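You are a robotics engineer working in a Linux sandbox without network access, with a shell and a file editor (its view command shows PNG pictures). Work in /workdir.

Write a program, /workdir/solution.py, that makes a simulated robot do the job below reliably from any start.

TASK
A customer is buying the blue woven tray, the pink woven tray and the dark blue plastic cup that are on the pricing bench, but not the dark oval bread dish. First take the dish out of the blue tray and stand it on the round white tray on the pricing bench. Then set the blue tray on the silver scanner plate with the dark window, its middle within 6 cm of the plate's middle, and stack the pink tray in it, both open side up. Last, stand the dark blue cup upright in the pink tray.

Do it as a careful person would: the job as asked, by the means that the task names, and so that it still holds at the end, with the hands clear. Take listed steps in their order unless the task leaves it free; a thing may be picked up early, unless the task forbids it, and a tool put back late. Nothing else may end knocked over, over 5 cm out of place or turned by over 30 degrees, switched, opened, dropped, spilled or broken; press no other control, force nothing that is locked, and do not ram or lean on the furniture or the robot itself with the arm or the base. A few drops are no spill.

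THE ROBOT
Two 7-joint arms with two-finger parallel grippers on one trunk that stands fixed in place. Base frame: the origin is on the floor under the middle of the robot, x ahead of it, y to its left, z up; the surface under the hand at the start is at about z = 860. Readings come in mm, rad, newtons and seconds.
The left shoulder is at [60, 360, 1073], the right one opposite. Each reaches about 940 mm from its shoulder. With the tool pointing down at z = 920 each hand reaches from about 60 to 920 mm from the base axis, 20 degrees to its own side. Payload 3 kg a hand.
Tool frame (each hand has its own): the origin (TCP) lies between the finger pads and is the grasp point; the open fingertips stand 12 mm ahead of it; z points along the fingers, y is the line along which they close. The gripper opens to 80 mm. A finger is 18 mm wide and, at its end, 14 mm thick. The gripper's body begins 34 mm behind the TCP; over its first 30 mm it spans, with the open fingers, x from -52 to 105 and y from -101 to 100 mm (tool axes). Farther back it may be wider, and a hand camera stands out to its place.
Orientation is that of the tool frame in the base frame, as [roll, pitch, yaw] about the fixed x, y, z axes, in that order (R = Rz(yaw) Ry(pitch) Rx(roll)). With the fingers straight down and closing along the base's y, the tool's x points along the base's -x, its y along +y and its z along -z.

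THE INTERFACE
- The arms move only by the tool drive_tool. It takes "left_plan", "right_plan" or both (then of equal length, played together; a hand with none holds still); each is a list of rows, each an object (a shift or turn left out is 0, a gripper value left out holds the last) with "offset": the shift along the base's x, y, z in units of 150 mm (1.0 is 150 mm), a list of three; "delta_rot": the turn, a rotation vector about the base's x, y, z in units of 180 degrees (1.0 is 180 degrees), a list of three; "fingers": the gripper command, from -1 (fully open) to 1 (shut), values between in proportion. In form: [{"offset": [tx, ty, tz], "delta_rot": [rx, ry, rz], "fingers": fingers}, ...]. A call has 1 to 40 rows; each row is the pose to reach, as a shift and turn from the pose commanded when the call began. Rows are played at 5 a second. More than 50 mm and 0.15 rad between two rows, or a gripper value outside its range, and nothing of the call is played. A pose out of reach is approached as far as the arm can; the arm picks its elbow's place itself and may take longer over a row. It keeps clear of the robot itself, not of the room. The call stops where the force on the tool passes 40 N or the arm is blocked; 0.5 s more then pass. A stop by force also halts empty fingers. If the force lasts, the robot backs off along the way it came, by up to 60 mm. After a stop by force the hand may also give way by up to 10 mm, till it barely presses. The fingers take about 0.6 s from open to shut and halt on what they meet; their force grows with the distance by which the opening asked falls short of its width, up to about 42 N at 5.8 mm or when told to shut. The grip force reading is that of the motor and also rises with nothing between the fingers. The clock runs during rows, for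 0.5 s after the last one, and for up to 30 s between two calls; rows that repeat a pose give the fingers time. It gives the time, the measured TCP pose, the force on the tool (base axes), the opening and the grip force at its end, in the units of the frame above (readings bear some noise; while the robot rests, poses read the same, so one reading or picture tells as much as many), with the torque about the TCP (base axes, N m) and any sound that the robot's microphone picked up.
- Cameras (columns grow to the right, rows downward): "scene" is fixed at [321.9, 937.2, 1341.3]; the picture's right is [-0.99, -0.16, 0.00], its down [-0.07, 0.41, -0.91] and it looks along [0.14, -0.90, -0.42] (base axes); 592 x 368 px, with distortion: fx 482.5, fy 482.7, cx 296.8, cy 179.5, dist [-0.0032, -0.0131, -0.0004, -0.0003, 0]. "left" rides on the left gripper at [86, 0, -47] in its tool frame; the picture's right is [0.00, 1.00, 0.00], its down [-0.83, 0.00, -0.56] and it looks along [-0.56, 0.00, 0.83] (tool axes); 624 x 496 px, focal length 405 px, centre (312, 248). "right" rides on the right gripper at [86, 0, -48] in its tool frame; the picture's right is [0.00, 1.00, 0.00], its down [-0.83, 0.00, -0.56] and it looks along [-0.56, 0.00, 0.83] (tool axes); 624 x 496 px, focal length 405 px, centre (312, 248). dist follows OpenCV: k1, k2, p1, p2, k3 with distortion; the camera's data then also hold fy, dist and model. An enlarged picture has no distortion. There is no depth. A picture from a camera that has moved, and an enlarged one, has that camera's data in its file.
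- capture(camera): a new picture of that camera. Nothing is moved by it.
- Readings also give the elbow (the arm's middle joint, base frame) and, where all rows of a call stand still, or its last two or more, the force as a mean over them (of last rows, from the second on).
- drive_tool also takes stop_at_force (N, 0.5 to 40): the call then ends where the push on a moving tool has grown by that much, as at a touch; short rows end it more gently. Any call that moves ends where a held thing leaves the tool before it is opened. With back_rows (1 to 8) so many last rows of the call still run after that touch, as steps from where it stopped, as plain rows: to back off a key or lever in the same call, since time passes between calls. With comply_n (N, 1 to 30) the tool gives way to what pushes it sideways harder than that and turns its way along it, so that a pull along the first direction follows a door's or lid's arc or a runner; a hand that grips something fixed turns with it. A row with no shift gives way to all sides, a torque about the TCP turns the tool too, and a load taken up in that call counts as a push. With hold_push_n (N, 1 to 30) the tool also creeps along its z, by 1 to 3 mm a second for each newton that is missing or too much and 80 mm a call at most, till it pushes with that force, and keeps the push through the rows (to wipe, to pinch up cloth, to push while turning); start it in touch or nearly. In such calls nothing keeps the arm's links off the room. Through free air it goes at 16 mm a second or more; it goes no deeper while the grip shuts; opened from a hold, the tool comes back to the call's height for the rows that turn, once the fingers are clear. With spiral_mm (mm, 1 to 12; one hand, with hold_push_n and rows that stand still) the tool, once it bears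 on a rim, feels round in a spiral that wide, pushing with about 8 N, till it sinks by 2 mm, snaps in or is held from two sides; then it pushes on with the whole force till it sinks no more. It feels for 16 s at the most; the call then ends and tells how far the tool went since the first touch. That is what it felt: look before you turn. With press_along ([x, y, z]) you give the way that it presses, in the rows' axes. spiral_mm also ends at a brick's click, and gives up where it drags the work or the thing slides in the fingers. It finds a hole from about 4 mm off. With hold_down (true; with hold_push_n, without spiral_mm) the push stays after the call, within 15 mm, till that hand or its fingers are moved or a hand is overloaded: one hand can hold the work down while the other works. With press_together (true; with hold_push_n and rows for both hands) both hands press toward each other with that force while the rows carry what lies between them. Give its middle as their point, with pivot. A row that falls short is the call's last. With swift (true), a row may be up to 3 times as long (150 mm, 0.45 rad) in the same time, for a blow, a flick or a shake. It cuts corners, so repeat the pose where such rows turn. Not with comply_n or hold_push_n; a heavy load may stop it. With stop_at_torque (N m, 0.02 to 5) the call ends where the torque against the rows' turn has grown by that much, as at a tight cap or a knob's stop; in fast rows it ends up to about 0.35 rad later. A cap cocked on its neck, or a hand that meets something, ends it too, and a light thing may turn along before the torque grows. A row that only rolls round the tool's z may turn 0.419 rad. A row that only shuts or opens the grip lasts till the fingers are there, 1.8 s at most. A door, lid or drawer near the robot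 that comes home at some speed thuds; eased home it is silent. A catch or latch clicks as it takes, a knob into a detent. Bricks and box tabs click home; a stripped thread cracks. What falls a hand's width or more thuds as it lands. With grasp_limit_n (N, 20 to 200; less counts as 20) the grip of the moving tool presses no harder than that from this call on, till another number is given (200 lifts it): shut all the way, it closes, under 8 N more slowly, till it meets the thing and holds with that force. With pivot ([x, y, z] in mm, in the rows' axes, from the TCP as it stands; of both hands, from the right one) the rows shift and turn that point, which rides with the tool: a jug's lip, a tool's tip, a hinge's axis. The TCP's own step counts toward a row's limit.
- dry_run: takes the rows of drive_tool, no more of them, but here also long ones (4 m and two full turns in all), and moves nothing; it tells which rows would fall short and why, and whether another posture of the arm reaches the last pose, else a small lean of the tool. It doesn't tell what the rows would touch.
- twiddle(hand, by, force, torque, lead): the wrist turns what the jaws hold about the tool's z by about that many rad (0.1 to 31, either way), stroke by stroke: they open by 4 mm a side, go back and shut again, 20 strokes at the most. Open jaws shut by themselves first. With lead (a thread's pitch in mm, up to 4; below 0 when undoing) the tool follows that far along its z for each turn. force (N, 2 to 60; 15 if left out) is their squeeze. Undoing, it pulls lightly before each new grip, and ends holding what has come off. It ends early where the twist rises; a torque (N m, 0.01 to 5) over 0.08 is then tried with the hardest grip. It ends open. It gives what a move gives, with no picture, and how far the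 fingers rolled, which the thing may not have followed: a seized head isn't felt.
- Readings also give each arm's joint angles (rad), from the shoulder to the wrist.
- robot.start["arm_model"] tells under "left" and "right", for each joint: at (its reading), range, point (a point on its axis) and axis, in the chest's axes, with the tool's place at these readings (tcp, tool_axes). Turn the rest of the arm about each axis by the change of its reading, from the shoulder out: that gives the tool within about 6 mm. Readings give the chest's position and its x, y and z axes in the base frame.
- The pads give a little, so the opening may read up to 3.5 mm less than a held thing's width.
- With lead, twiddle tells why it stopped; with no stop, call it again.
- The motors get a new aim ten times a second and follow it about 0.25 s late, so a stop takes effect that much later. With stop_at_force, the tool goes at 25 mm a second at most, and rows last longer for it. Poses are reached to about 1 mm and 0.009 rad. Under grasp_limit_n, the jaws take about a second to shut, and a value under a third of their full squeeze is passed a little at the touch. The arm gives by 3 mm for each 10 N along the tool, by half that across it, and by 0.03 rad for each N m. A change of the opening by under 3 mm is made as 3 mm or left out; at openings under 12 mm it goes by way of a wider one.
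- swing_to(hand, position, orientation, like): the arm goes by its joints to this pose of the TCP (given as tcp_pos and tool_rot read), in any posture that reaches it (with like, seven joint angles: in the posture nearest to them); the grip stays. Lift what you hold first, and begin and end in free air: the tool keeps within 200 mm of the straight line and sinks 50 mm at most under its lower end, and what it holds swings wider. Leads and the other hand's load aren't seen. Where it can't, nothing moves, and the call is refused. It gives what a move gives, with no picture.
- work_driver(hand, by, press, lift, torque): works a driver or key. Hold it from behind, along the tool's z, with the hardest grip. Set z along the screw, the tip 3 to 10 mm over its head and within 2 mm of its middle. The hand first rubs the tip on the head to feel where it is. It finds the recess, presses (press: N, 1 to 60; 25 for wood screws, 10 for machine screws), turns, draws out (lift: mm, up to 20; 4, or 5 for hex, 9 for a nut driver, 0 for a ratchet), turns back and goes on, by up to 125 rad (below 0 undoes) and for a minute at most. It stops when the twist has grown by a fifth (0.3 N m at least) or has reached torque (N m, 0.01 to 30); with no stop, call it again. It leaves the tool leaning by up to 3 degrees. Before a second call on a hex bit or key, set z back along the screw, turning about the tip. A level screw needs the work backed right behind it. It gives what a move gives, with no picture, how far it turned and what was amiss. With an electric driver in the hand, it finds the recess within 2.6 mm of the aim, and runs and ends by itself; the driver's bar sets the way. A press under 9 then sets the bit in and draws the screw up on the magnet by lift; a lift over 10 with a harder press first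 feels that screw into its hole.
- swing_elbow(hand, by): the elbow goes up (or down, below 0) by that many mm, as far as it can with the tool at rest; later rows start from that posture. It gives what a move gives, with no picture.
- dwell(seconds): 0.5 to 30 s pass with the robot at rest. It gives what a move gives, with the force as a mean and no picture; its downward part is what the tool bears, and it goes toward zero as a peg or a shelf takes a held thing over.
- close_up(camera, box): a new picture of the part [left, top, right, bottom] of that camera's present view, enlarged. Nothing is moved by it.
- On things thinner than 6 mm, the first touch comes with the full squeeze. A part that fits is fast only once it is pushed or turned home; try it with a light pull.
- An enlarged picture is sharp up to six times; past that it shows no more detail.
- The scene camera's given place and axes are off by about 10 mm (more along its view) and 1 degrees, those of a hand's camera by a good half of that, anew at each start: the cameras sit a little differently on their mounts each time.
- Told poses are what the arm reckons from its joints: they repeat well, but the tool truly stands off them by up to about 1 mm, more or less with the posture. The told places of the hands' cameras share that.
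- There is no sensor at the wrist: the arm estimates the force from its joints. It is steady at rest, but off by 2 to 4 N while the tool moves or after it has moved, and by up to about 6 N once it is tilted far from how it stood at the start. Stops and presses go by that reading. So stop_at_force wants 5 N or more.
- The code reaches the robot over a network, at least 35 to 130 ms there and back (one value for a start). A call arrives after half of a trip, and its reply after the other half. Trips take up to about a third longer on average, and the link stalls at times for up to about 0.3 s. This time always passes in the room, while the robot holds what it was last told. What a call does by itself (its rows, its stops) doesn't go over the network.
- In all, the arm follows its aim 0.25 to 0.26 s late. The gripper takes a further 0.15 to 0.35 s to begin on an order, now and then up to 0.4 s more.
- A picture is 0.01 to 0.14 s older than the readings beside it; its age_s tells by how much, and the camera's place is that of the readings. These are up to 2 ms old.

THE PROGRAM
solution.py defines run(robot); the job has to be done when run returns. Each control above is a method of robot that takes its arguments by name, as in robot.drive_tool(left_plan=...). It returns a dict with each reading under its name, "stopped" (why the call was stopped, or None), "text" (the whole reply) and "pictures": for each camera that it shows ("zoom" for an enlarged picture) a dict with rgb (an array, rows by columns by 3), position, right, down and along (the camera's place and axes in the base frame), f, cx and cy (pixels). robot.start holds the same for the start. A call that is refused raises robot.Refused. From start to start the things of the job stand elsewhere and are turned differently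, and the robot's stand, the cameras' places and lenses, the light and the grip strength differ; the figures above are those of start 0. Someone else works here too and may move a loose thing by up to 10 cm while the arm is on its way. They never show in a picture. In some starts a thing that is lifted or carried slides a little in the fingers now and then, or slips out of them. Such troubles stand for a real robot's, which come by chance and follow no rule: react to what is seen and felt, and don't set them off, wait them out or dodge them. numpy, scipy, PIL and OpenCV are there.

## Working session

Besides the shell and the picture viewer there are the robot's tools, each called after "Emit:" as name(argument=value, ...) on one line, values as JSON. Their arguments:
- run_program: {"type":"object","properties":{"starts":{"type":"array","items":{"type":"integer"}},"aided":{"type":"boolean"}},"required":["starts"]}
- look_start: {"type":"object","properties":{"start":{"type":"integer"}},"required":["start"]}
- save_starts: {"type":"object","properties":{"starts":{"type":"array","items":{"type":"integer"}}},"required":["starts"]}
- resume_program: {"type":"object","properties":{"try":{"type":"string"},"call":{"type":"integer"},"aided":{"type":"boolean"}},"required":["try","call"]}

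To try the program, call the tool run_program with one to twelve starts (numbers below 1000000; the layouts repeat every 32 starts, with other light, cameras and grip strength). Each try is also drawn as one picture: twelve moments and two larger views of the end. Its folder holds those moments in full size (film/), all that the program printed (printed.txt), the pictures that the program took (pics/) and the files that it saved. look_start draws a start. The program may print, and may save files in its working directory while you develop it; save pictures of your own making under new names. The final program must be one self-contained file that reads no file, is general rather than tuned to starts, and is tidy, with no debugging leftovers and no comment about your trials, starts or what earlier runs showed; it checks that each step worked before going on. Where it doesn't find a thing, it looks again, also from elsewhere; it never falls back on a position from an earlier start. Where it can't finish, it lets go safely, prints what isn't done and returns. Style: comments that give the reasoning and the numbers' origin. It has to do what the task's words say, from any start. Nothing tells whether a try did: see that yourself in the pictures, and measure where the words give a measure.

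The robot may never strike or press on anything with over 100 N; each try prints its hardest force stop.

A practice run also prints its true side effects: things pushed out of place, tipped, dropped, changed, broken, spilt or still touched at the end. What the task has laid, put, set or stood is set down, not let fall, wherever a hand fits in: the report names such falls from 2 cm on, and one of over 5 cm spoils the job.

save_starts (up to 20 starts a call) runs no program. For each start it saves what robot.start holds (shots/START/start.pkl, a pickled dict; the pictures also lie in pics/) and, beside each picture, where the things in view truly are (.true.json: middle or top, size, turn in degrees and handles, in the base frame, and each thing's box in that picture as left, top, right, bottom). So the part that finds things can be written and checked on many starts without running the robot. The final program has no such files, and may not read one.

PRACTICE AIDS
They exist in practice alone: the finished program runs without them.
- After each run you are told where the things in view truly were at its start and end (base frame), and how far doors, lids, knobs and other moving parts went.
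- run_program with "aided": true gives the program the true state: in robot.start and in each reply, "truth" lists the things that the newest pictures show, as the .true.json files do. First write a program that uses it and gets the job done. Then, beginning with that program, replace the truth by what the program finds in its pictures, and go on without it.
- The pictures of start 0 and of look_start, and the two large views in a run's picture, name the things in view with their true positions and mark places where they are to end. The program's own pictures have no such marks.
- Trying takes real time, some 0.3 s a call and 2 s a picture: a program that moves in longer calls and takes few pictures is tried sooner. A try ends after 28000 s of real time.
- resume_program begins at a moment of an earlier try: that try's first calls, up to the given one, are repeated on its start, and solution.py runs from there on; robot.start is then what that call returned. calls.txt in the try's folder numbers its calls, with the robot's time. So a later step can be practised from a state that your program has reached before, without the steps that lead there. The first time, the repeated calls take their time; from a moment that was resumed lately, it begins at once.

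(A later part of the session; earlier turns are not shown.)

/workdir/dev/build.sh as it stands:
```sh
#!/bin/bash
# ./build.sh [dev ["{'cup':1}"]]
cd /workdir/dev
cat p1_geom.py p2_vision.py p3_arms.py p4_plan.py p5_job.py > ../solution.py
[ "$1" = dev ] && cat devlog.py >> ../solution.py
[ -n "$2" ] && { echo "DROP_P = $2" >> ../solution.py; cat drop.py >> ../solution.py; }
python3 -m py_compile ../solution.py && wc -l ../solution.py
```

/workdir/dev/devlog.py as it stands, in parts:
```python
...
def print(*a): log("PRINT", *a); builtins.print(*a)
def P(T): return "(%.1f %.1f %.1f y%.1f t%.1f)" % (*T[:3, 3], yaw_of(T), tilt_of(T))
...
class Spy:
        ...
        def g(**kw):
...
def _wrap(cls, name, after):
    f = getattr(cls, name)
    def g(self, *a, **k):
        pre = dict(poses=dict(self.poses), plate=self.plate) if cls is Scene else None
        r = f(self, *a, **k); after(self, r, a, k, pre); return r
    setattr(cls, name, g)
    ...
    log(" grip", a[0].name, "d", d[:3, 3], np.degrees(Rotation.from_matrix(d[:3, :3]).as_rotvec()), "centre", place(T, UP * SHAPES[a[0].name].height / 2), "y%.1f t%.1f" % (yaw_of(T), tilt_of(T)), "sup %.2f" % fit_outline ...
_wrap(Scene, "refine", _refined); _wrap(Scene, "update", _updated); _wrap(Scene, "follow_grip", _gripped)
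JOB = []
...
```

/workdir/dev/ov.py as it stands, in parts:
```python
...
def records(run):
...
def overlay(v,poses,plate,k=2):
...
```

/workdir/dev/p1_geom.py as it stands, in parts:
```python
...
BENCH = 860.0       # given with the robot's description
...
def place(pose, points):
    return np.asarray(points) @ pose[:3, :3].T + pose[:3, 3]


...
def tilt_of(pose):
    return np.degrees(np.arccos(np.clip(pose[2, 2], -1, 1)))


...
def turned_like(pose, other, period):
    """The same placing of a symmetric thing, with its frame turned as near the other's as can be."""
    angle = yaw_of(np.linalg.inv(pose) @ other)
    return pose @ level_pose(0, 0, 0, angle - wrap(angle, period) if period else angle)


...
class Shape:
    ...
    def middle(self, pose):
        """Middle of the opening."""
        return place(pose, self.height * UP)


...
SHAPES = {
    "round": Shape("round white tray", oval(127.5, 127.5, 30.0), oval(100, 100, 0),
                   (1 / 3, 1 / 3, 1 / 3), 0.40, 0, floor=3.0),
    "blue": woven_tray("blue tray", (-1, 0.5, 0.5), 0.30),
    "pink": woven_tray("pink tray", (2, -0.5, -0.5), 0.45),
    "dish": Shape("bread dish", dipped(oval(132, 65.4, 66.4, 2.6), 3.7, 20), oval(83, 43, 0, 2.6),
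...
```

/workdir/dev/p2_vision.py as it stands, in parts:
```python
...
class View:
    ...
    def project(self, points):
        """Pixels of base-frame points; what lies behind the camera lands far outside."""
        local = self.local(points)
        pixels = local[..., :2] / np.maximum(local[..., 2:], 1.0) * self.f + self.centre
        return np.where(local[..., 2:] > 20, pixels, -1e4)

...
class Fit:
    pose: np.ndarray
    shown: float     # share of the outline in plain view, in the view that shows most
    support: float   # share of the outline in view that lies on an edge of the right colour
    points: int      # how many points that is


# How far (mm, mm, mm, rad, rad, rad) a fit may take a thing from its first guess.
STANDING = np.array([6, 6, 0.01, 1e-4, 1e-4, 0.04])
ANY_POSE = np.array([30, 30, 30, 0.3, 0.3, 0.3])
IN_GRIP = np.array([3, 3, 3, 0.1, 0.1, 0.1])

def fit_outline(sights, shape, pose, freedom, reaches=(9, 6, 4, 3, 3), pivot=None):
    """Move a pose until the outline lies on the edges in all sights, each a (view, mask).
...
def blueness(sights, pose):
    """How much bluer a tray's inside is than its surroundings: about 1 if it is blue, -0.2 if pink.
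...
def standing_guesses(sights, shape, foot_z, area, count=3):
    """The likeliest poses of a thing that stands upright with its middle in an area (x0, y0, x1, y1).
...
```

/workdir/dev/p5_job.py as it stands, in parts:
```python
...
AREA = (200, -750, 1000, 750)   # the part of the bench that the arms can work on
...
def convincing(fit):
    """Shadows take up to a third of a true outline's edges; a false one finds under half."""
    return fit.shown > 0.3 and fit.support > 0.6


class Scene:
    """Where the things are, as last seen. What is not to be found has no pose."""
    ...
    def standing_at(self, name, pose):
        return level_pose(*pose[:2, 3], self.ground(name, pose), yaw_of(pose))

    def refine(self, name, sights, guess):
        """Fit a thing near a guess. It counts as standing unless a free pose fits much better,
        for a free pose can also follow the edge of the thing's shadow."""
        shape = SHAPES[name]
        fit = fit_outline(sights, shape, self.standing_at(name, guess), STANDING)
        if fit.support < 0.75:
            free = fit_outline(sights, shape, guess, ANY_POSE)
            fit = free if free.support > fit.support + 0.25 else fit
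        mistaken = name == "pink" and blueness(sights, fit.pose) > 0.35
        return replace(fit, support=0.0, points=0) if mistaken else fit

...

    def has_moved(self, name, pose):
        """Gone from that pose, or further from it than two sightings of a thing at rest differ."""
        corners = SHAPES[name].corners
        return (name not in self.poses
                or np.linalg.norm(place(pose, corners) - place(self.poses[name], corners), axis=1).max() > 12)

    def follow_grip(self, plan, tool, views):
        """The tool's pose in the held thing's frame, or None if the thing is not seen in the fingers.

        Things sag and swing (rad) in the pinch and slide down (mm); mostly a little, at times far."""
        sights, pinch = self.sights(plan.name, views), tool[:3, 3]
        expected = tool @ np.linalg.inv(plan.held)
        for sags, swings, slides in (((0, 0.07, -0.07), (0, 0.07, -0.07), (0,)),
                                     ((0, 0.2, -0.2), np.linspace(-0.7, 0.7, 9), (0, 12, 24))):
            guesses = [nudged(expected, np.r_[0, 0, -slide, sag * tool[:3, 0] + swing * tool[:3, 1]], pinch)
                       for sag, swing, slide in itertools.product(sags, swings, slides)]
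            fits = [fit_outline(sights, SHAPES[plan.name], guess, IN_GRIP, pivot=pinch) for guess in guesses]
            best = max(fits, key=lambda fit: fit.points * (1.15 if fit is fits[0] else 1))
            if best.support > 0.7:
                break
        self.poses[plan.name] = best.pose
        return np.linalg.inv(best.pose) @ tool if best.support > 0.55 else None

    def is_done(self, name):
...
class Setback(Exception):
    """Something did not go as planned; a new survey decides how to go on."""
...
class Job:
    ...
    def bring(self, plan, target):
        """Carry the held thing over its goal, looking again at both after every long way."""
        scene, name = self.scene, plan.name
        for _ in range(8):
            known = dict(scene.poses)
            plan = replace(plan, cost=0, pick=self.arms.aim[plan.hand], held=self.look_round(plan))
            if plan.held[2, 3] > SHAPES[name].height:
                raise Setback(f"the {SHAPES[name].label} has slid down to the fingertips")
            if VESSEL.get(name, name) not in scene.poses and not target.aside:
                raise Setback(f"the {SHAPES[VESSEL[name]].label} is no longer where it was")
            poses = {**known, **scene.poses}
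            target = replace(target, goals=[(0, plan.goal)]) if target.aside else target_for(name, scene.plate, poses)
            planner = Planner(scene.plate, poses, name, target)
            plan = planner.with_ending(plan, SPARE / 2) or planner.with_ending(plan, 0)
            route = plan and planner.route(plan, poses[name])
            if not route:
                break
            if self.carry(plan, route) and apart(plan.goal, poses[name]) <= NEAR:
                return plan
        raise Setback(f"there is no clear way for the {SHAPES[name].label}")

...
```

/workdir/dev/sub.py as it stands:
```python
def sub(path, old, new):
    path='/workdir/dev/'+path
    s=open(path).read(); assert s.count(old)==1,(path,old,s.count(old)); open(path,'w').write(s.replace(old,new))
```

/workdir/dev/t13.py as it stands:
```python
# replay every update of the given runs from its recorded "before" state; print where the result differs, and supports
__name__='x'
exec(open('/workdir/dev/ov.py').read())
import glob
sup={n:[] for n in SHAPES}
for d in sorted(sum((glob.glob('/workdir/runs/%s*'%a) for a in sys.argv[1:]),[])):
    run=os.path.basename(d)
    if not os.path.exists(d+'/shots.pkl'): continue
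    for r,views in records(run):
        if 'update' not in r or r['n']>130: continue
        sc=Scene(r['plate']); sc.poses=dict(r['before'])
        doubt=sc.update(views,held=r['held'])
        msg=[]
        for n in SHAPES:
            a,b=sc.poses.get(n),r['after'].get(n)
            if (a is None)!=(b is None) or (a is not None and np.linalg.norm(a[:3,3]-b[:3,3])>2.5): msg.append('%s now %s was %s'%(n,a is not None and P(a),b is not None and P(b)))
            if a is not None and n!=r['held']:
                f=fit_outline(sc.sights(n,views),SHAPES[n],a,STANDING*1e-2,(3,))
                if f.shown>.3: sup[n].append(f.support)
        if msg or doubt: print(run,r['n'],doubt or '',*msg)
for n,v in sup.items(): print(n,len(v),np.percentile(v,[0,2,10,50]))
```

View /workdir/view/ov.png

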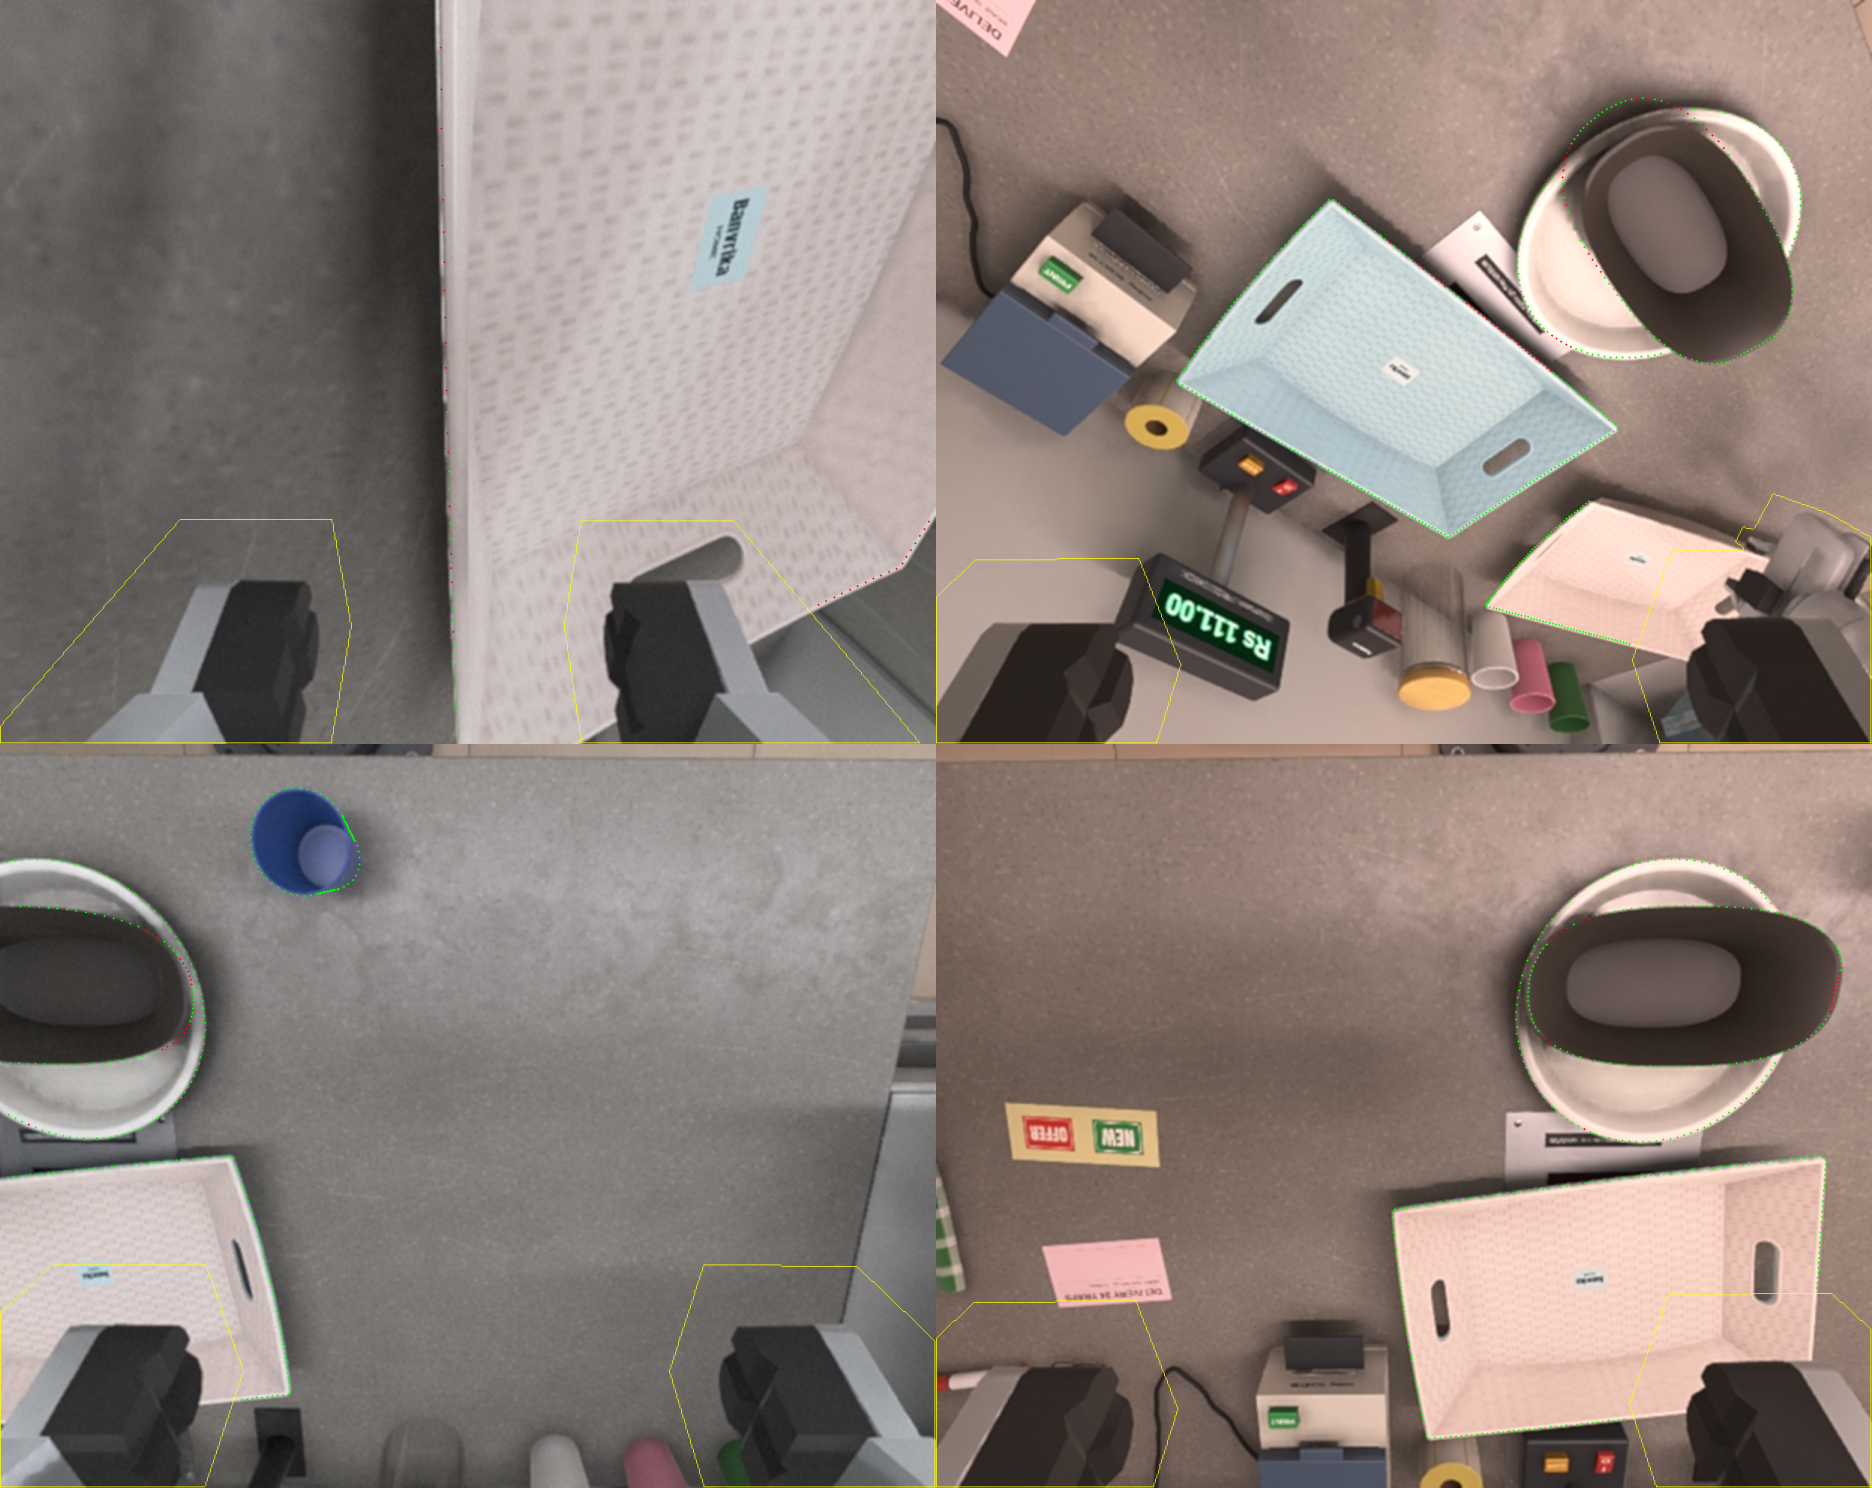

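```bash
cd /workdir/dev; cat > ed1.py <<'EOF'
from sub import sub
sub('p2_vision.py','''    points: int      # how many points that is
''','''    points: int      # how many points that is
    doubt: float = 0.0   # by how much more support an unlikely pose has to make up for that

    @property
    def merit(self):
        return self.support - self.doubt
''')
sub('p2_vision.py','''ANY_POSE = ''','''RESTING = np.array([6, 6, 3, 0.02, 0.02, 0.04])
ANY_POSE = ''')
s=open('p5_job.py').read()
a=s.index('    def refine(self'); b=s.index('    def has_moved(')
s=s[:a]+'''    def fit(self, name, sights, guess, freedom, doubt=0.0):
        """A fit that counts for nothing if it lies in the bench or takes the blue tray for the pink."""
        fit = fit_outline(sights, SHAPES[name], guess, freedom)
        if (place(fit.pose, SHAPES[name].corners)[:, 2].min() < BENCH - 7
                or name == "pink" and blueness(sights, fit.pose) > 0.35):
            return replace(fit, support=0.0, points=0)
        return replace(fit, doubt=doubt)

    def check(self, name, sights, last):
        """Fit a thing where it was last, standing or leaning as it did then."""
        fits = [self.fit(name, sights, self.standing_at(name, last), STANDING)]
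        if tilt_of(last) > 1:
            fits.append(self.fit(name, sights, last, RESTING, doubt=0.05))
        return max(fits, key=lambda fit: fit.merit)

    def search(self, name, sights):
        """The best fit anywhere. It takes much to believe that a thing does not stand, for a
        tilted outline can also follow the edge of the thing's shadow."""
        guesses = standing_guesses(sights, SHAPES[name], BENCH, AREA)
        fits = [self.fit(name, sights, self.standing_at(name, guess), STANDING, doubt=0.1) for guess in guesses]
        fits += [self.fit(name, sights, guess, ANY_POSE, doubt=0.25) for guess in guesses]
        return max(fits, key=lambda fit: fit.merit * convincing(fit) + fit.shown / 10)

    def update(self, views, held=None):
        """Bring the poses up to date, the tallest things first. Returns the names of those
        that are neither seen nor hidden at their last place."""
        doubtful, stacked = set(), self.is_done("pink")
        for name in ("cup", "dish", "pink", "blue", "round"):
            if name == held:
                continue
            sights, last = self.sights(name, views), self.poses.get(name)
            fit = None if last is None else self.check(name, sights, last)
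            if fit and fit.shown < 0.2 and not (name == "blue" and stacked and not self.is_done("pink")):
                continue   # out of sight: no news
            if not fit or fit.support < 0.8:
                other = self.search(name, sights)
                if convincing(other) and not (fit and convincing(fit) and fit.merit > other.merit):
                    fit = other
            if fit and convincing(fit):
                self.poses[name] = fit.pose if last is None else turned_like(fit.pose, last, SHAPES[name].period)
            elif name == "blue" and stacked and "pink" in self.poses:
                # Not to be seen, so it is still under the pink tray, wherever that was pushed.
                self.poses[name] = self.standing_at(name, self.poses["pink"])
            elif not fit or fit.shown > 0.3:
                doubtful.add(name)
                if fit and fit.support < 0.4:
                    del self.poses[name]
        return doubtful

'''+s[b:]
open('p5_job.py','w').write(s)
sub('p5_job.py','''            if plan.held[2, 3] > SHAPES[name].height:
                raise Setback(f"the {SHAPES[name].label} has slid down to the fingertips")
''','''            if name != "cup" and plan.held[2, 3] > SHAPES[name].pinch[1] + 7:
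                raise Setback(f"the {SHAPES[name].label} has slid down and hangs from its lip")
''')
sub('p5_job.py','''        self.poses[plan.name] = best.pose
        return np.linalg.inv(best.pose) @ tool if best.support > 0.55 else None
''','''        held = np.linalg.inv(best.pose) @ tool
        held[2, 3] = max(held[2, 3], SHAPES[plan.name].pinch[1])   # nothing slides upward
        self.poses[plan.name] = tool @ np.linalg.inv(held)
        return held if best.support > 0.55 else None
''')
sub('devlog.py','_wrap(Scene, "refine", _refined)','_wrap(Scene, "fit", _refined)')
EOF
python3 ed1.py; time python3 t13.py 017 014_start1[68] 014_start2[124] 2>&1 | cut -c1-200 | tail -40
```

```text
014_start24 103  dish now (483.0 -113.2 863.0 y90.3 t0.0) was (488.4 -121.7 866.9 y91.0 t10.2)
017_start24 94  dish now (482.6 -112.3 863.0 y90.1 t0.0) was (485.8 -122.7 867.9 y91.0 t9.3)
017_start25 109  dish now (370.7 -48.3 873.2 y91.9 t11.5) was (376.5 -25.7 863.0 y89.9 t0.0)
017_start26 105  dish now (412.8 -18.8 863.0 y89.8 t0.0) was (410.4 -17.0 863.2 y89.4 t3.1)
017_start26 113  dish now (411.3 -18.4 864.4 y89.4 t3.4) was (413.8 -18.1 863.0 y89.8 t0.0)
017_start31 87  dish now (493.0 -65.3 863.0 y89.1 t0.0) was (496.4 -78.7 869.4 y90.1 t9.7)
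017_start31 129 {'cup'} cup now False was (377.2 178.3 853.0 y-0.0 t1.6)
round 309 [0.77 0.82 0.92 1.  ]
blue 185 [0.83 0.88 0.96 1.  ]
pink 209 [0.57 0.7  0.92 1.  ]
dish 283 [0.65 0.68 0.71 0.79]
cup 190 [0.69 0.84 0.94 1.  ]
real	1m12.534s
user	1m18.517s
sys	0m3.663s
```

```bash
cd /workdir/dev; cat > t16.py <<'EOF'
__name__='x'
exec(open('/workdir/dev/ov.py').read())
ims=[]
for a in sys.argv[1:]:
    run,n,name=a.split(':')
    r,views=[x for x in records(run) if x[0]['n']==int(n) and 'update' in x[0]][-1]
    sc=Scene(r['plate']); sc.poses=dict(r['before']); s=sc.sights(name,views)
    f=sc.check(name,s,sc.poses[name]); g=sc.search(name,s)
    print(a,'check',P(f.pose),'%.2f %.2f'%(f.shown,f.support),'search',P(g.pose),'%.2f %.2f'%(g.shown,g.support))
    for v in views:
        c=v.project(SHAPES[name].middle(f.pose))
        if not(0<c[0]<624 and 0<c[1]<496): continue
        for p in (f.pose,g.pose):
            im=overlay(v,{name:p},r['plate']); im=cv2.getRectSubPix(im,(440,440),tuple(map(float,2*c))); ims.append(cv2.convertScaleAbs(im,alpha=1.5))
while len(ims)%4: ims.append(ims[0]*0)
cv2.imwrite('/workdir/view/a.png',np.vstack([np.hstack(ims[i:i+4]) for i in range(0,len(ims),4)]))
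EOF
python3 t16.py 017_start25:109:dish 017_start31:129:cup
```

```text
017_start25:109:dish check (376.5 -23.7 863.0 y89.5 t0.0) 0.82 0.58 search (370.7 -48.3 873.2 y91.9 t11.5) 0.89 0.70
017_start31:129:cup check (338.9 230.2 860.0 y-0.0 t0.0) 0.91 0.00 search (952.6 -665.8 860.0 y-0.0 t0.0) 1.00 0.19
```

View /workdir/view/a.png

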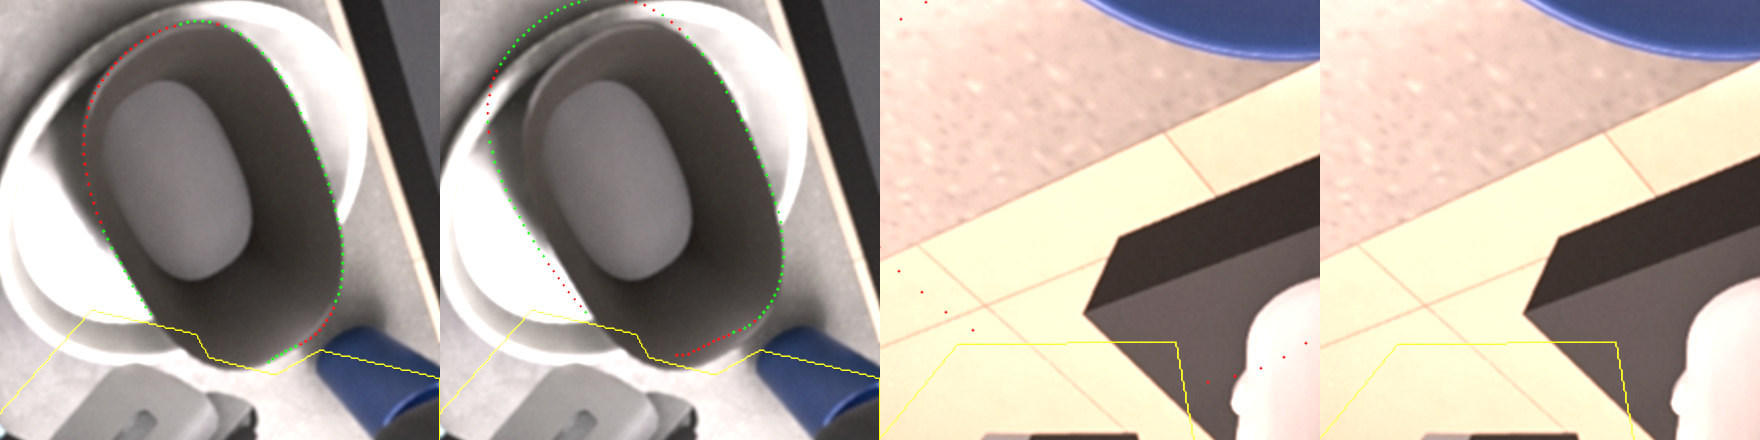

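```bash
cd /workdir/dev; cat > ed1.py <<'EOF'
from sub import sub
sub('p5_job.py','''    """Shadows take up to a third of a true outline's edges; a false one finds under half."""
    return fit.shown > 0.3 and fit.support > 0.6
''','''    """Shadows take up to 40 % of a true outline's edges; a false one seldom finds half."""
    return fit.shown > 0.3 and fit.support > (0.6 if fit.doubt else 0.5)
''')
sub('p5_job.py','if convincing(other) and not (fit and convincing(fit) and fit.merit > other.merit):','if convincing(other) and not (fit and fit.shown > 0.3 and fit.merit > other.merit):')
EOF
python3 ed1.py; time python3 t13.py 017 014_start1[68] 014_start2[124] 013 2>&1 | cut -c1-200 | tail -40; ./build.sh dev "dict(dish=.5,blue=.6,pink=.6,cup=.8)"
```

```text
013_start10 95  blue now (682.8 -98.3 862.0 y90.5 t0.0) was (695.8 -98.0 862.0 y90.5 t0.0)
013_start10 98  blue now (682.7 -98.4 862.0 y90.5 t0.0) was (695.8 -98.0 862.0 y90.5 t0.0)
013_start10 106  blue now (682.3 -98.5 862.0 y90.5 t0.0) was (695.8 -98.0 862.0 y90.5 t0.0)
013_start10 116  blue now (682.7 -99.6 862.0 y90.5 t0.0) was (695.8 -98.0 862.0 y90.5 t0.0)
013_start11 96  blue now (697.6 -83.5 862.0 y89.8 t0.0) was (711.8 -84.0 862.0 y90.0 t0.0)
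013_start11 99  blue now (697.6 -83.5 862.0 y89.8 t0.0) was (711.8 -84.0 862.0 y90.0 t0.0)
013_start11 104  blue now (697.7 -83.6 862.0 y89.8 t0.0) was (711.8 -84.0 862.0 y90.0 t0.0)
013_start12 18  dish now (500.1 -460.9 860.0 y0.1 t0.0) was (513.2 -464.0 849.4 y-175.1 t15.0)
013_start14 109  dish now (464.4 -69.5 863.0 y89.6 t0.0) was (469.1 -82.1 871.3 y90.7 t8.9)
013_start14 112  dish now (469.0 -81.4 871.0 y90.6 t8.7) was (464.5 -73.6 863.0 y90.1 t0.0)
013_start16 106  blue now (723.7 -59.7 862.0 y79.5 t0.0) was (710.8 -48.6 862.0 y90.1 t0.0)
013_start16 114  cup now (191.9 -379.6 867.6 y21.1 t13.3) was False
013_start16 117 {'cup', 'blue'}
013_start16 117 {'cup', 'blue'}
013_start16 120 {'cup', 'blue'}
013_start16 120 {'cup', 'blue'}
013_start16 123 {'cup', 'blue'}
013_start16 123 {'cup', 'blue'}
013_start16 126 {'blue'} cup now (192.3 -376.2 867.8 y1.3 t14.4) was False
013_start16 126 {'blue'} cup now (192.3 -376.2 867.8 y1.3 t14.4) was False
013_start16 129 {'cup', 'blue'} pink now (725.0 -60.1 862.0 y79.6 t0.0) was (722.7 -59.9 868.2 y79.6 t0.1)
013_start16 129 {'cup', 'blue'} pink now (724.9 -60.1 862.0 y79.6 t0.0) was (722.7 -59.9 868.2 y79.6 t0.1)
013_start6 83 {'dish'}
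014_start24 103  dish now (483.0 -113.2 863.0 y90.3 t0.0) was (488.4 -121.7 866.9 y91.0 t10.2)
017_start24 94  dish now (482.6 -112.3 863.0 y90.1 t0.0) was (485.8 -122.7 867.9 y91.0 t9.3)
017_start26 105  dish now (412.8 -18.8 863.0 y89.8 t0.0) was (410.4 -17.0 863.2 y89.4 t3.1)
017_start26 113  dish now (411.3 -18.4 864.4 y89.4 t3.4) was (413.8 -18.1 863.0 y89.8 t0.0)
017_start31 87  dish now (493.0 -65.3 863.0 y89.1 t0.0) was (496.4 -78.7 869.4 y90.1 t9.7)
017_start31 129 {'cup'} cup now False was (377.2 178.3 853.0 y-0.0 t1.6)
round 523 [0.74 0.82 0.9  1.  ]
blue 292 [0.83 0.89 0.96 1.  ]
pink 361 [0.57 0.74 0.91 1.  ]
dish 479 [0.34 0.67 0.71 0.79]
cup 319 [0.69 0.86 0.94 1.  ]
1415 ../solution.py
real	2m13.221s
user	2m23.155s
sys	0m7.706s
```

Emit:
run_program(starts=[100,101,102,103,104,105,106,107], aided=true)

```text
start 100: the program ran to its end; ended at 294 s after 223 calls; force stops 0; side effects: none; picture: runs/018_start100/film.png
truly, at the start (base frame, mm): bread dish middle [550.0, -410.0, 898.0], turned 0.0 degrees; round tray middle [413.0, -110.0, 876.0], turned 85.0 degrees; woven tray middle [550.0, -410.0, 891.0], turned -90.0 degrees; scanner plate top [710.0, -100.0, 862.0], turned -90.0 degrees; woven tray middle [681.0, 353.0, 891.0], turned -157.0 degrees; plastic cup middle [370.0, 90.0, 910.0], turned -179.0 degrees; new tray top [681.0, 353.0, 864.0], turned -157.0 degrees
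truly, at the end (base frame, mm): bread dish middle [386.0, -107.0, 897.0], turned 86.0 degrees; round tray middle [413.0, -110.0, 876.0], turned 85.0 degrees; woven tray middle [725.0, -97.0, 894.0], turned -175.0 degrees; scanner plate top [710.0, -100.0, 862.0], turned -90.0 degrees; woven tray middle [725.0, -97.0, 898.0], turned -175.0 degrees; plastic cup middle [725.0, -96.0, 921.0], turned -163.0 degrees; new tray top [725.0, -97.0, 871.0], turned -175.0 degrees
truly, parts that move: barcode scanner trigger turns from 0 (shut) to 12 (open) degrees: -0 at the start, -0 to -0 on the way, -0 at the end; price checker switch turns from -12 (shut) to 12 (open) degrees: 12 at the start, 12 to 12 on the way, 12 at the end; print key slides from 0 (shut) to 3 (open) mm: -0 at the start, -0 to -0 on the way, -0 at the end; printer lid turns from 0 (shut) to 95 (open) degrees: -0 at the start, -0 to -0 on the way, -0 at the end; clear key slides from 0 (shut) to 3 (open) mm: -0 at the start, -0 to -0 on the way, -0 at the end
FORCED DROP blue 23 37 (613.0 -196.4 987.4 y-50.7 t0.0)
Setback: the blue tray slipped out of the fingers.
FORCED DROP pink 22 27 (716.1 -13.0 996.2 y99.8 t0.0)
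Setback: the pink tray slipped out of the fingers.
Setback: the pink tray is no longer where it was.
FORCED DROP cup 5 22 (451.4 82.8 903.5 y1.0 t0.0)
Setback: the dark blue cup slipped out of the fingers.
All done.

start 101: the program ran to its end; ended at 361 s after 253 calls; force stops 0; side effects: cup tipped; cup was dropped, not set down; plastic cup was let fall 11 cm into its place; picture: runs/018_start101/film.png
truly, at the start (base frame, mm): bread dish middle [600.0, -460.0, 898.0], turned 0.0 degrees; round tray middle [484.0, -126.0, 876.0], turned -99.0 degrees; woven tray middle [600.0, -460.0, 891.0], turned -90.0 degrees; scanner plate top [760.0, -150.0, 862.0], turned -90.0 degrees; woven tray middle [568.0, 360.0, 891.0], turned 1.0 degrees; plastic cup middle [364.0, 243.0, 910.0], turned -53.0 degrees; new tray top [568.0, 360.0, 864.0], turned 1.0 degrees; barcode scanner trigger middle [1006.0, 25.0, 985.0], turned to -0.0 degrees (shut 0.0, open 12.0)
truly, at the end (base frame, mm): bread dish middle [457.0, -124.0, 897.0], turned 91.0 degrees; round tray middle [483.0, -126.0, 876.0], turned -99.0 degrees; woven tray middle [799.0, -149.0, 893.0], turned 180.0 degrees; scanner plate top [760.0, -150.0, 862.0], turned -90.0 degrees; woven tray middle [799.0, -150.0, 898.0], turned 180.0 degrees; plastic cup middle [633.0, -35.0, 903.0], turned -158.0 degrees; new tray top [799.0, -150.0, 871.0], turned 180.0 degrees
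truly, parts that move: barcode scanner trigger turns from 0 (shut) to 12 (open) degrees: -0 at the start, -0 to -0 on the way, -0 at the end; price checker switch turns from -12 (shut) to 12 (open) degrees: 12 at the start, 12 to 12 on the way, 12 at the end; print key slides from 0 (shut) to 3 (open) mm: -0 at the start, -0 to -0 on the way, -0 at the end; clear key slides from 0 (shut) to 3 (open) mm: -0 at the start, -0 to -0 on the way, -0 at the end; printer lid turns from 0 (shut) to 95 (open) degrees: -0 at the start, -0 to -0 on the way, -0 at the end
FORCED DROP blue 22 39 (659.2 -260.8 993.3 y-49.8 t0.0)
Setback: the blue tray slipped out of the fingers.
FORCED DROP pink 56 67 (715.0 -81.5 996.5 y-59.8 t0.0)
Setback: the pink tray slipped out of the fingers.
Setback: the pink tray is not to be seen.
FORCED DROP cup 17 30 (601.7 28.6 970.9 y-0.2 t0.0)
Setback: the dark blue cup slipped out of the fingers.
Setback: the dark blue cup is not to be seen.
Setback: the dark blue cup is not to be seen.
Setback: the dark blue cup is not to be seen.
Not done: stand the cup in the pink tray.

start 102: the program ran to its end; ended at 108 s after 85 calls; force stops 0; side effects: single tray was dropped, not set down; woven tray was let fall 11 cm into its place; picture: runs/018_start102/film.png
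truly, at the start (base frame, mm): bread dish middle [550.0, -410.0, 898.0], turned 0.0 degrees; round tray middle [425.0, -107.0, 876.0], turned -12.0 degrees; woven tray middle [550.0, -410.0, 891.0], turned -90.0 degrees; scanner plate top [710.0, -100.0, 862.0], turned -90.0 degrees; woven tray middle [616.0, 252.0, 891.0], turned -72.0 degrees; plastic cup middle [313.0, 206.0, 910.0], turned -155.0 degrees; new tray top [616.0, 252.0, 864.0], turned -72.0 degrees; barcode scanner trigger middle [956.0, 75.0, 985.0], turned to -0.0 degrees (shut 0.0, open 12.0); barcode scanner middle [990.0, 75.0, 956.0], turned -90.0 degrees; lid middle [1005.0, 250.0, 1027.0], turned -80.0 degrees; print key middle [863.0, -428.0, 949.0], slid to -0.0 (shut 0.0, open 3.0); glass storage jar middle [1005.0, 250.0, 942.0], turned -80.0 degrees; promotion sticker middle [592.0, -595.0, 861.0], turned -94.0 degrees
truly, at the end (base frame, mm): bread dish middle [381.0, -92.0, 897.0], turned 69.0 degrees; round tray middle [424.0, -107.0, 876.0], turned -12.0 degrees; woven tray middle [567.0, -296.0, 910.0], turned -130.0 degrees; scanner plate top [710.0, -100.0, 862.0], turned -90.0 degrees; woven tray middle [616.0, 252.0, 891.0], turned -72.0 degrees; plastic cup middle [313.0, 206.0, 910.0], turned -155.0 degrees; new tray top [616.0, 252.0, 864.0], turned -72.0 degrees
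truly, parts that move: barcode scanner trigger turns from 0 (shut) to 12 (open) degrees: -0 at the start, -0 to -0 on the way, -0 at the end; print key slides from 0 (shut) to 3 (open) mm: -0 at the start, -0 to -0 on the way, -0 at the end; price checker switch turns from -12 (shut) to 12 (open) degrees: 12 at the start, 12 to 12 on the way, 12 at the end; printer lid turns from 0 (shut) to 95 (open) degrees: -0 at the start, -0 to -0 on the way, -0 at the end
FORCED DROP blue 16 35 (580.7 -247.9 994.2 y-33.2 t0.0)
Setback: the blue tray slipped out of the fingers.
Setback: no clear grip on the bread dish is in reach.
Setback: no clear grip on the bread dish is in reach.
Setback: no clear grip on the bread dish is in reach.
Not done: stand the bread dish on the round white tray.
Not done: set the blue tray on the scanner plate.
Not done: stack the pink tray in the blue one.
Not done: stand the cup in the pink tray.

start 103: the program ran to its end; ended at 511 s after 372 calls; force stops 0; side effects: single tray was dropped, not set down; woven tray was let fall 10 cm into its place; picture: runs/018_start103/film.png
truly, at the start (base frame, mm): bread dish middle [600.0, -410.0, 898.0], turned 0.0 degrees; round tray middle [501.0, -95.0, 876.0], turned 94.0 degrees; woven tray middle [600.0, -410.0, 891.0], turned -90.0 degrees; scanner plate top [760.0, -100.0, 862.0], turned -90.0 degrees; woven tray middle [745.0, 325.0, 891.0], turned 93.0 degrees; plastic cup middle [403.0, 217.0, 910.0], turned 40.0 degrees; new tray top [745.0, 325.0, 864.0], turned 93.0 degrees; promotion sticker middle [642.0, -595.0, 861.0], turned -94.0 degrees
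truly, at the end (base frame, mm): bread dish middle [807.0, 7.0, 896.0], turned 82.0 degrees; round tray middle [500.0, -93.0, 876.0], turned 94.0 degrees; woven tray middle [641.0, -321.0, 909.0], turned -128.0 degrees; scanner plate top [760.0, -100.0, 862.0], turned -90.0 degrees; woven tray middle [745.0, 325.0, 891.0], turned 93.0 degrees; plastic cup middle [403.0, 217.0, 910.0], turned 40.0 degrees; new tray top [745.0, 325.0, 864.0], turned 93.0 degrees
truly, parts that move: barcode scanner trigger turns from 0 (shut) to 12 (open) degrees: -0 at the start, -0 to -0 on the way, -0 at the end; price checker switch turns from -12 (shut) to 12 (open) degrees: 12 at the start, 12 to 12 on the way, 12 at the end; print key slides from 0 (shut) to 3 (open) mm: -0 at the start, -0 to -0 on the way, -0 at the end; printer lid turns from 0 (shut) to 95 (open) degrees: -0 at the start, -0 to -0 on the way, -0 at the end; clear key slides from 0 (shut) to 3 (open) mm: -0 at the start, -0 to -0 on the way, -0 at the end
FORCED DROP blue 13 38 (626.0 -283.0 1001.8 y-26.6 t0.0)
Setback: the blue tray slipped out of the fingers.
Setback: there is no clear way for the bread dish.
Setback: the blue tray is no longer where it was.
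Not done: stand the bread dish on the round white tray.
Not done: set the blue tray on the scanner plate.
Not done: stack the pink tray in the blue one.
Not done: stand the cup in the pink tray.

start 104: the program ran to its end; ended at 408 s after 291 calls; force stops 0; side effects: cup tipped; cup was dropped, not set down; picture: runs/018_start104/film.png
truly, at the start (base frame, mm): bread dish middle [550.0, -410.0, 898.0], turned 0.0 degrees; round tray middle [400.0, -100.0, 876.0], turned -90.0 degrees; woven tray middle [550.0, -410.0, 891.0], turned -90.0 degrees; scanner plate top [710.0, -100.0, 862.0], turned -90.0 degrees; woven tray middle [585.0, 401.0, 891.0], turned -99.0 degrees; plastic cup middle [351.0, 141.0, 910.0], turned -56.0 degrees; new tray top [585.0, 401.0, 864.0], turned -99.0 degrees; barcode scanner trigger middle [956.0, 75.0, 985.0], turned to -0.0 degrees (shut 0.0, open 12.0); lid middle [1005.0, 250.0, 1027.0], turned -80.0 degrees; barcode scanner middle [990.0, 75.0, 956.0], turned -90.0 degrees; print key middle [863.0, -428.0, 949.0], slid to -0.0 (shut 0.0, open 3.0)
truly, at the end (base frame, mm): bread dish middle [384.0, -98.0, 897.0], turned 90.0 degrees; round tray middle [400.0, -100.0, 876.0], turned -90.0 degrees; woven tray middle [714.0, -101.0, 893.0], turned 1.0 degrees; scanner plate top [710.0, -100.0, 862.0], turned -90.0 degrees; woven tray middle [715.0, -101.0, 899.0], turned -179.0 degrees; plastic cup middle [931.0, 293.0, 893.0], turned 167.0 degrees; new tray top [715.0, -101.0, 872.0], turned -179.0 degrees
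truly, parts that move: barcode scanner trigger turns from 0 (shut) to 12 (open) degrees: -0 at the start, -0 to -0 on the way, -0 at the end; print key slides from 0 (shut) to 3 (open) mm: -0 at the start, -0 to -0 on the way, -0 at the end; price checker switch turns from -12 (shut) to 12 (open) degrees: 12 at the start, 12 to 12 on the way, 12 at the end; printer lid turns from 0 (shut) to 95 (open) degrees: -0 at the start, -0 to -0 on the way, -0 at the end; clear key slides from 0 (shut) to 3 (open) mm: -0 at the start, -0 to -0 on the way, -0 at the end; top label chest drawer slides from 0 (shut) to 655 (open) mm: 0 at the start, 0 to 0 on the way, 0 at the end; second label chest drawer slides from 0 (shut) to 655 (open) mm: 0 at the start, 0 to 0 on the way, 0 at the end
FORCED DROP pink 20 44 (642.4 179.5 993.5 y135.2 t0.0)
Setback: the pink tray slipped out of the fingers.
Setback: the pink tray is no longer where it was.
Setback: the pink tray is no longer where it was.
Setback: the pink tray is no longer where it was.
Setback: the pink tray is no longer where it was.
Setback: the blue tray is no longer where it was.
Setback: the pink tray is no longer where it was.
Setback: the pink tray is no longer where it was.
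FORCED DROP cup 14 24 (556.9 5.4 971.5 y17.3 t0.0)
Setback: the dark blue cup slipped out of the fingers.
Setback: the dark blue cup is not to be seen.
Setback: the dark blue cup is not to be seen.
Setback: the dark blue cup is not to be seen.
Not done: stand the cup in the pink tray.

start 105: the program ran to its end; ended at 295 s after 208 calls; force stops 0; side effects: none; picture: runs/018_start105/film.png
truly, at the start (base frame, mm): bread dish middle [600.0, -410.0, 898.0], turned 0.0 degrees; round tray middle [490.0, 0.0, 876.0], turned 80.0 degrees; woven tray middle [600.0, -410.0, 891.0], turned -90.0 degrees; scanner plate top [760.0, -100.0, 862.0], turned -90.0 degrees; woven tray middle [637.0, 388.0, 891.0], turned -6.0 degrees; plastic cup middle [383.0, 305.0, 910.0], turned 22.0 degrees; new tray top [637.0, 388.0, 864.0], turned -6.0 degrees; print key middle [913.0, -428.0, 949.0], slid to -0.0 (shut 0.0, open 3.0); ticket printer middle [965.0, -390.0, 902.0], turned -90.0 degrees
truly, at the end (base frame, mm): bread dish middle [468.0, 3.0, 897.0], turned 89.0 degrees; round tray middle [489.0, 1.0, 876.0], turned 80.0 degrees; woven tray middle [793.0, -105.0, 894.0], turned -172.0 degrees; scanner plate top [760.0, -100.0, 862.0], turned -90.0 degrees; woven tray middle [793.0, -105.0, 899.0], turned 8.0 degrees; plastic cup middle [792.0, -105.0, 922.0], turned 81.0 degrees; new tray top [793.0, -105.0, 872.0], turned 8.0 degrees
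truly, parts that move: print key slides from 0 (shut) to 3 (open) mm: -0 at the start, -0 to -0 on the way, -0 at the end; barcode scanner trigger turns from 0 (shut) to 12 (open) degrees: -0 at the start, -0 to -0 on the way, -0 at the end; price checker switch turns from -12 (shut) to 12 (open) degrees: 12 at the start, 12 to 12 on the way, 12 at the end; clear key slides from 0 (shut) to 3 (open) mm: -0 at the start, -0 to -0 on the way, -0 at the end; printer lid turns from 0 (shut) to 95 (open) degrees: -0 at the start, -0 to -0 on the way, -0 at the end
FORCED DROP blue 15 39 (584.4 -242.3 944.3 y32.7 t0.0)
Setback: the blue tray slipped out of the fingers.
FORCED DROP cup 13 28 (594.2 193.4 903.6 y17.0 t0.0)
Setback: the dark blue cup slipped out of the fingers.
Setback: the dark blue cup is no longer where it was.
All done.

start 106: the program ran to its end; ended at 261 s after 203 calls; force stops 0; side effects: none; picture: runs/018_start106/film.png
truly, at the start (base frame, mm): bread dish middle [550.0, -410.0, 898.0], turned 0.0 degrees; round tray middle [365.0, -74.0, 876.0], turned 6.0 degrees; woven tray middle [550.0, -410.0, 891.0], turned -90.0 degrees; scanner plate top [710.0, -100.0, 862.0], turned -90.0 degrees; woven tray middle [666.0, 352.0, 891.0], turned 14.0 degrees; plastic cup middle [354.0, 263.0, 910.0], turned 139.0 degrees; new tray top [666.0, 352.0, 864.0], turned 14.0 degrees; barcode scanner trigger middle [956.0, 75.0, 985.0], turned to -0.0 degrees (shut 0.0, open 12.0); promotion sticker middle [592.0, -595.0, 861.0], turned -94.0 degrees; barcode scanner middle [990.0, 75.0, 956.0], turned -90.0 degrees; backing card middle [590.0, -630.0, 860.0], turned -94.0 degrees; print key middle [863.0, -428.0, 949.0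], slid to -0.0 (shut 0.0, open 3.0); glass storage jar middle [1005.0, 250.0, 942.0], turned -80.0 degrees
truly, at the end (base frame, mm): bread dish middle [550.0, -410.0, 898.0], turned 0.0 degrees; round tray middle [365.0, -74.0, 876.0], turned 6.0 degrees; woven tray middle [550.0, -410.0, 891.0], turned -90.0 degrees; scanner plate top [710.0, -100.0, 862.0], turned -90.0 degrees; woven tray middle [666.0, 352.0, 891.0], turned 14.0 degrees; plastic cup middle [354.0, 263.0, 910.0], turned 139.0 degrees; new tray top [666.0, 352.0, 864.0], turned 14.0 degrees
truly, parts that move: barcode scanner trigger turns from 0 (shut) to 12 (open) degrees: -0 at the start, -0 to -0 on the way, -0 at the end; print key slides from 0 (shut) to 3 (open) mm: -0 at the start, -0 to -0 on the way, -0 at the end; price checker switch turns from -12 (shut) to 12 (open) degrees: 12 at the start, 12 to 12 on the way, 12 at the end; clear key slides from 0 (shut) to 3 (open) mm: -0 at the start, -0 to -0 on the way, -0 at the end; printer lid turns from 0 (shut) to 95 (open) degrees: -0 at the start, -0 to -0 on the way, -0 at the end
Setback: the blue tray is no longer where it was.
Setback: the blue tray is no longer where it was.
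Setback: the bread dish is no longer where it was.
Setback: the bread dish is no longer where it was.
Setback: the blue tray is no longer where it was.
Setback: the blue tray is no longer where it was.
Setback: the blue tray is no longer where it was.
Setback: the bread dish is no longer where it was.
Setback: the blue tray is no longer where it was.
Setback: the blue tray is no longer where it was.
Setback: the bread dish is no longer where it was.
Setback: the bread dish is no longer where it was.
Setback: the blue tray is no longer where it was.
Setback: the blue tray is no longer where it was.
Setback: the bread dish is no longer where it was.
Setback: the bread dish is no longer where it was.
Not done: stand the bread dish on the round white tray.
Not done: set the blue tray on the scanner plate.
Not done: stack the pink tray in the blue one.
Not done: stand the cup in the pink tray.

start 107: the program ran to its end; ended at 317 s after 226 calls; force stops 0; side effects: none; picture: runs/018_start107/film.png
truly, at the start (base frame, mm): bread dish middle [550.0, -410.0, 898.0], turned 0.0 degrees; round tray middle [396.0, -44.0, 876.0], turned -79.0 degrees; woven tray middle [550.0, -410.0, 891.0], turned -90.0 degrees; scanner plate top [710.0, -100.0, 862.0], turned -90.0 degrees; woven tray middle [697.0, 382.0, 891.0], turned -163.0 degrees; plastic cup middle [370.0, 240.0, 910.0], turned -79.0 degrees; new tray top [697.0, 382.0, 864.0], turned -163.0 degrees; print key middle [863.0, -428.0, 949.0], slid to -0.0 (shut 0.0, open 3.0); top label chest drawer middle [594.0, 417.0, 741.0], slid to 0.0 (shut 0.0, open 655.0); barcode scanner trigger middle [956.0, 75.0, 985.0], turned to -0.0 degrees (shut 0.0, open 12.0); lid middle [1005.0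, 250.0, 1027.0], turned -80.0 degrees; barcode scanner middle [990.0, 75.0, 956.0], turned -90.0 degrees
truly, at the end (base frame, mm): bread dish middle [383.0, -42.0, 897.0], turned 90.0 degrees; round tray middle [396.0, -44.0, 876.0], turned -79.0 degrees; woven tray middle [713.0, -113.0, 893.0], turned -171.0 degrees; scanner plate top [710.0, -100.0, 862.0], turned -90.0 degrees; woven tray middle [713.0, -113.0, 898.0], turned -171.0 degrees; plastic cup middle [715.0, -112.0, 921.0], turned -68.0 degrees; new tray top [713.0, -113.0, 871.0], turned -171.0 degrees
truly, parts that move: print key slides from 0 (shut) to 3 (open) mm: -0 at the start, -0 to -0 on the way, -0 at the end; top label chest drawer slides from 0 (shut) to 655 (open) mm: 0 at the start, 0 to 0 on the way, 0 at the end; barcode scanner trigger turns from 0 (shut) to 12 (open) degrees: -0 at the start, -0 to -0 on the way, -0 at the end; price checker switch turns from -12 (shut) to 12 (open) degrees: 12 at the start, 12 to 12 on the way, 12 at the end; clear key slides from 0 (shut) to 3 (open) mm: -0 at the start, -0 to -0 on the way, -0 at the end; printer lid turns from 0 (shut) to 95 (open) degrees: -0 at the start, -0 to -0 on the way, -0 at the end; left stock cupboard door turns from 0 (shut) to 108 (open) degrees: 0 at the start, 0 to 0 on the way, 0 at the end; second label chest drawer slides from 0 (shut) to 655 (open) mm: 0 at the start, 0 to 0 on the way, 0 at the end
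FORCED DROP dish 31 32 (387.7 -56.3 921.0 y87.2 t0.0)
Setback: the bread dish slipped out of the fingers.
FORCED DROP blue 9 39 (523.9 -311.6 933.5 y18.8 t0.0)
Setback: the blue tray slipped out of the fingers.
FORCED DROP pink 7 28 (698.1 274.8 989.3 y104.9 t0.0)
Setback: the pink tray slipped out of the fingers.
Setback: the dark blue cup is no longer where it was.
All done.
```

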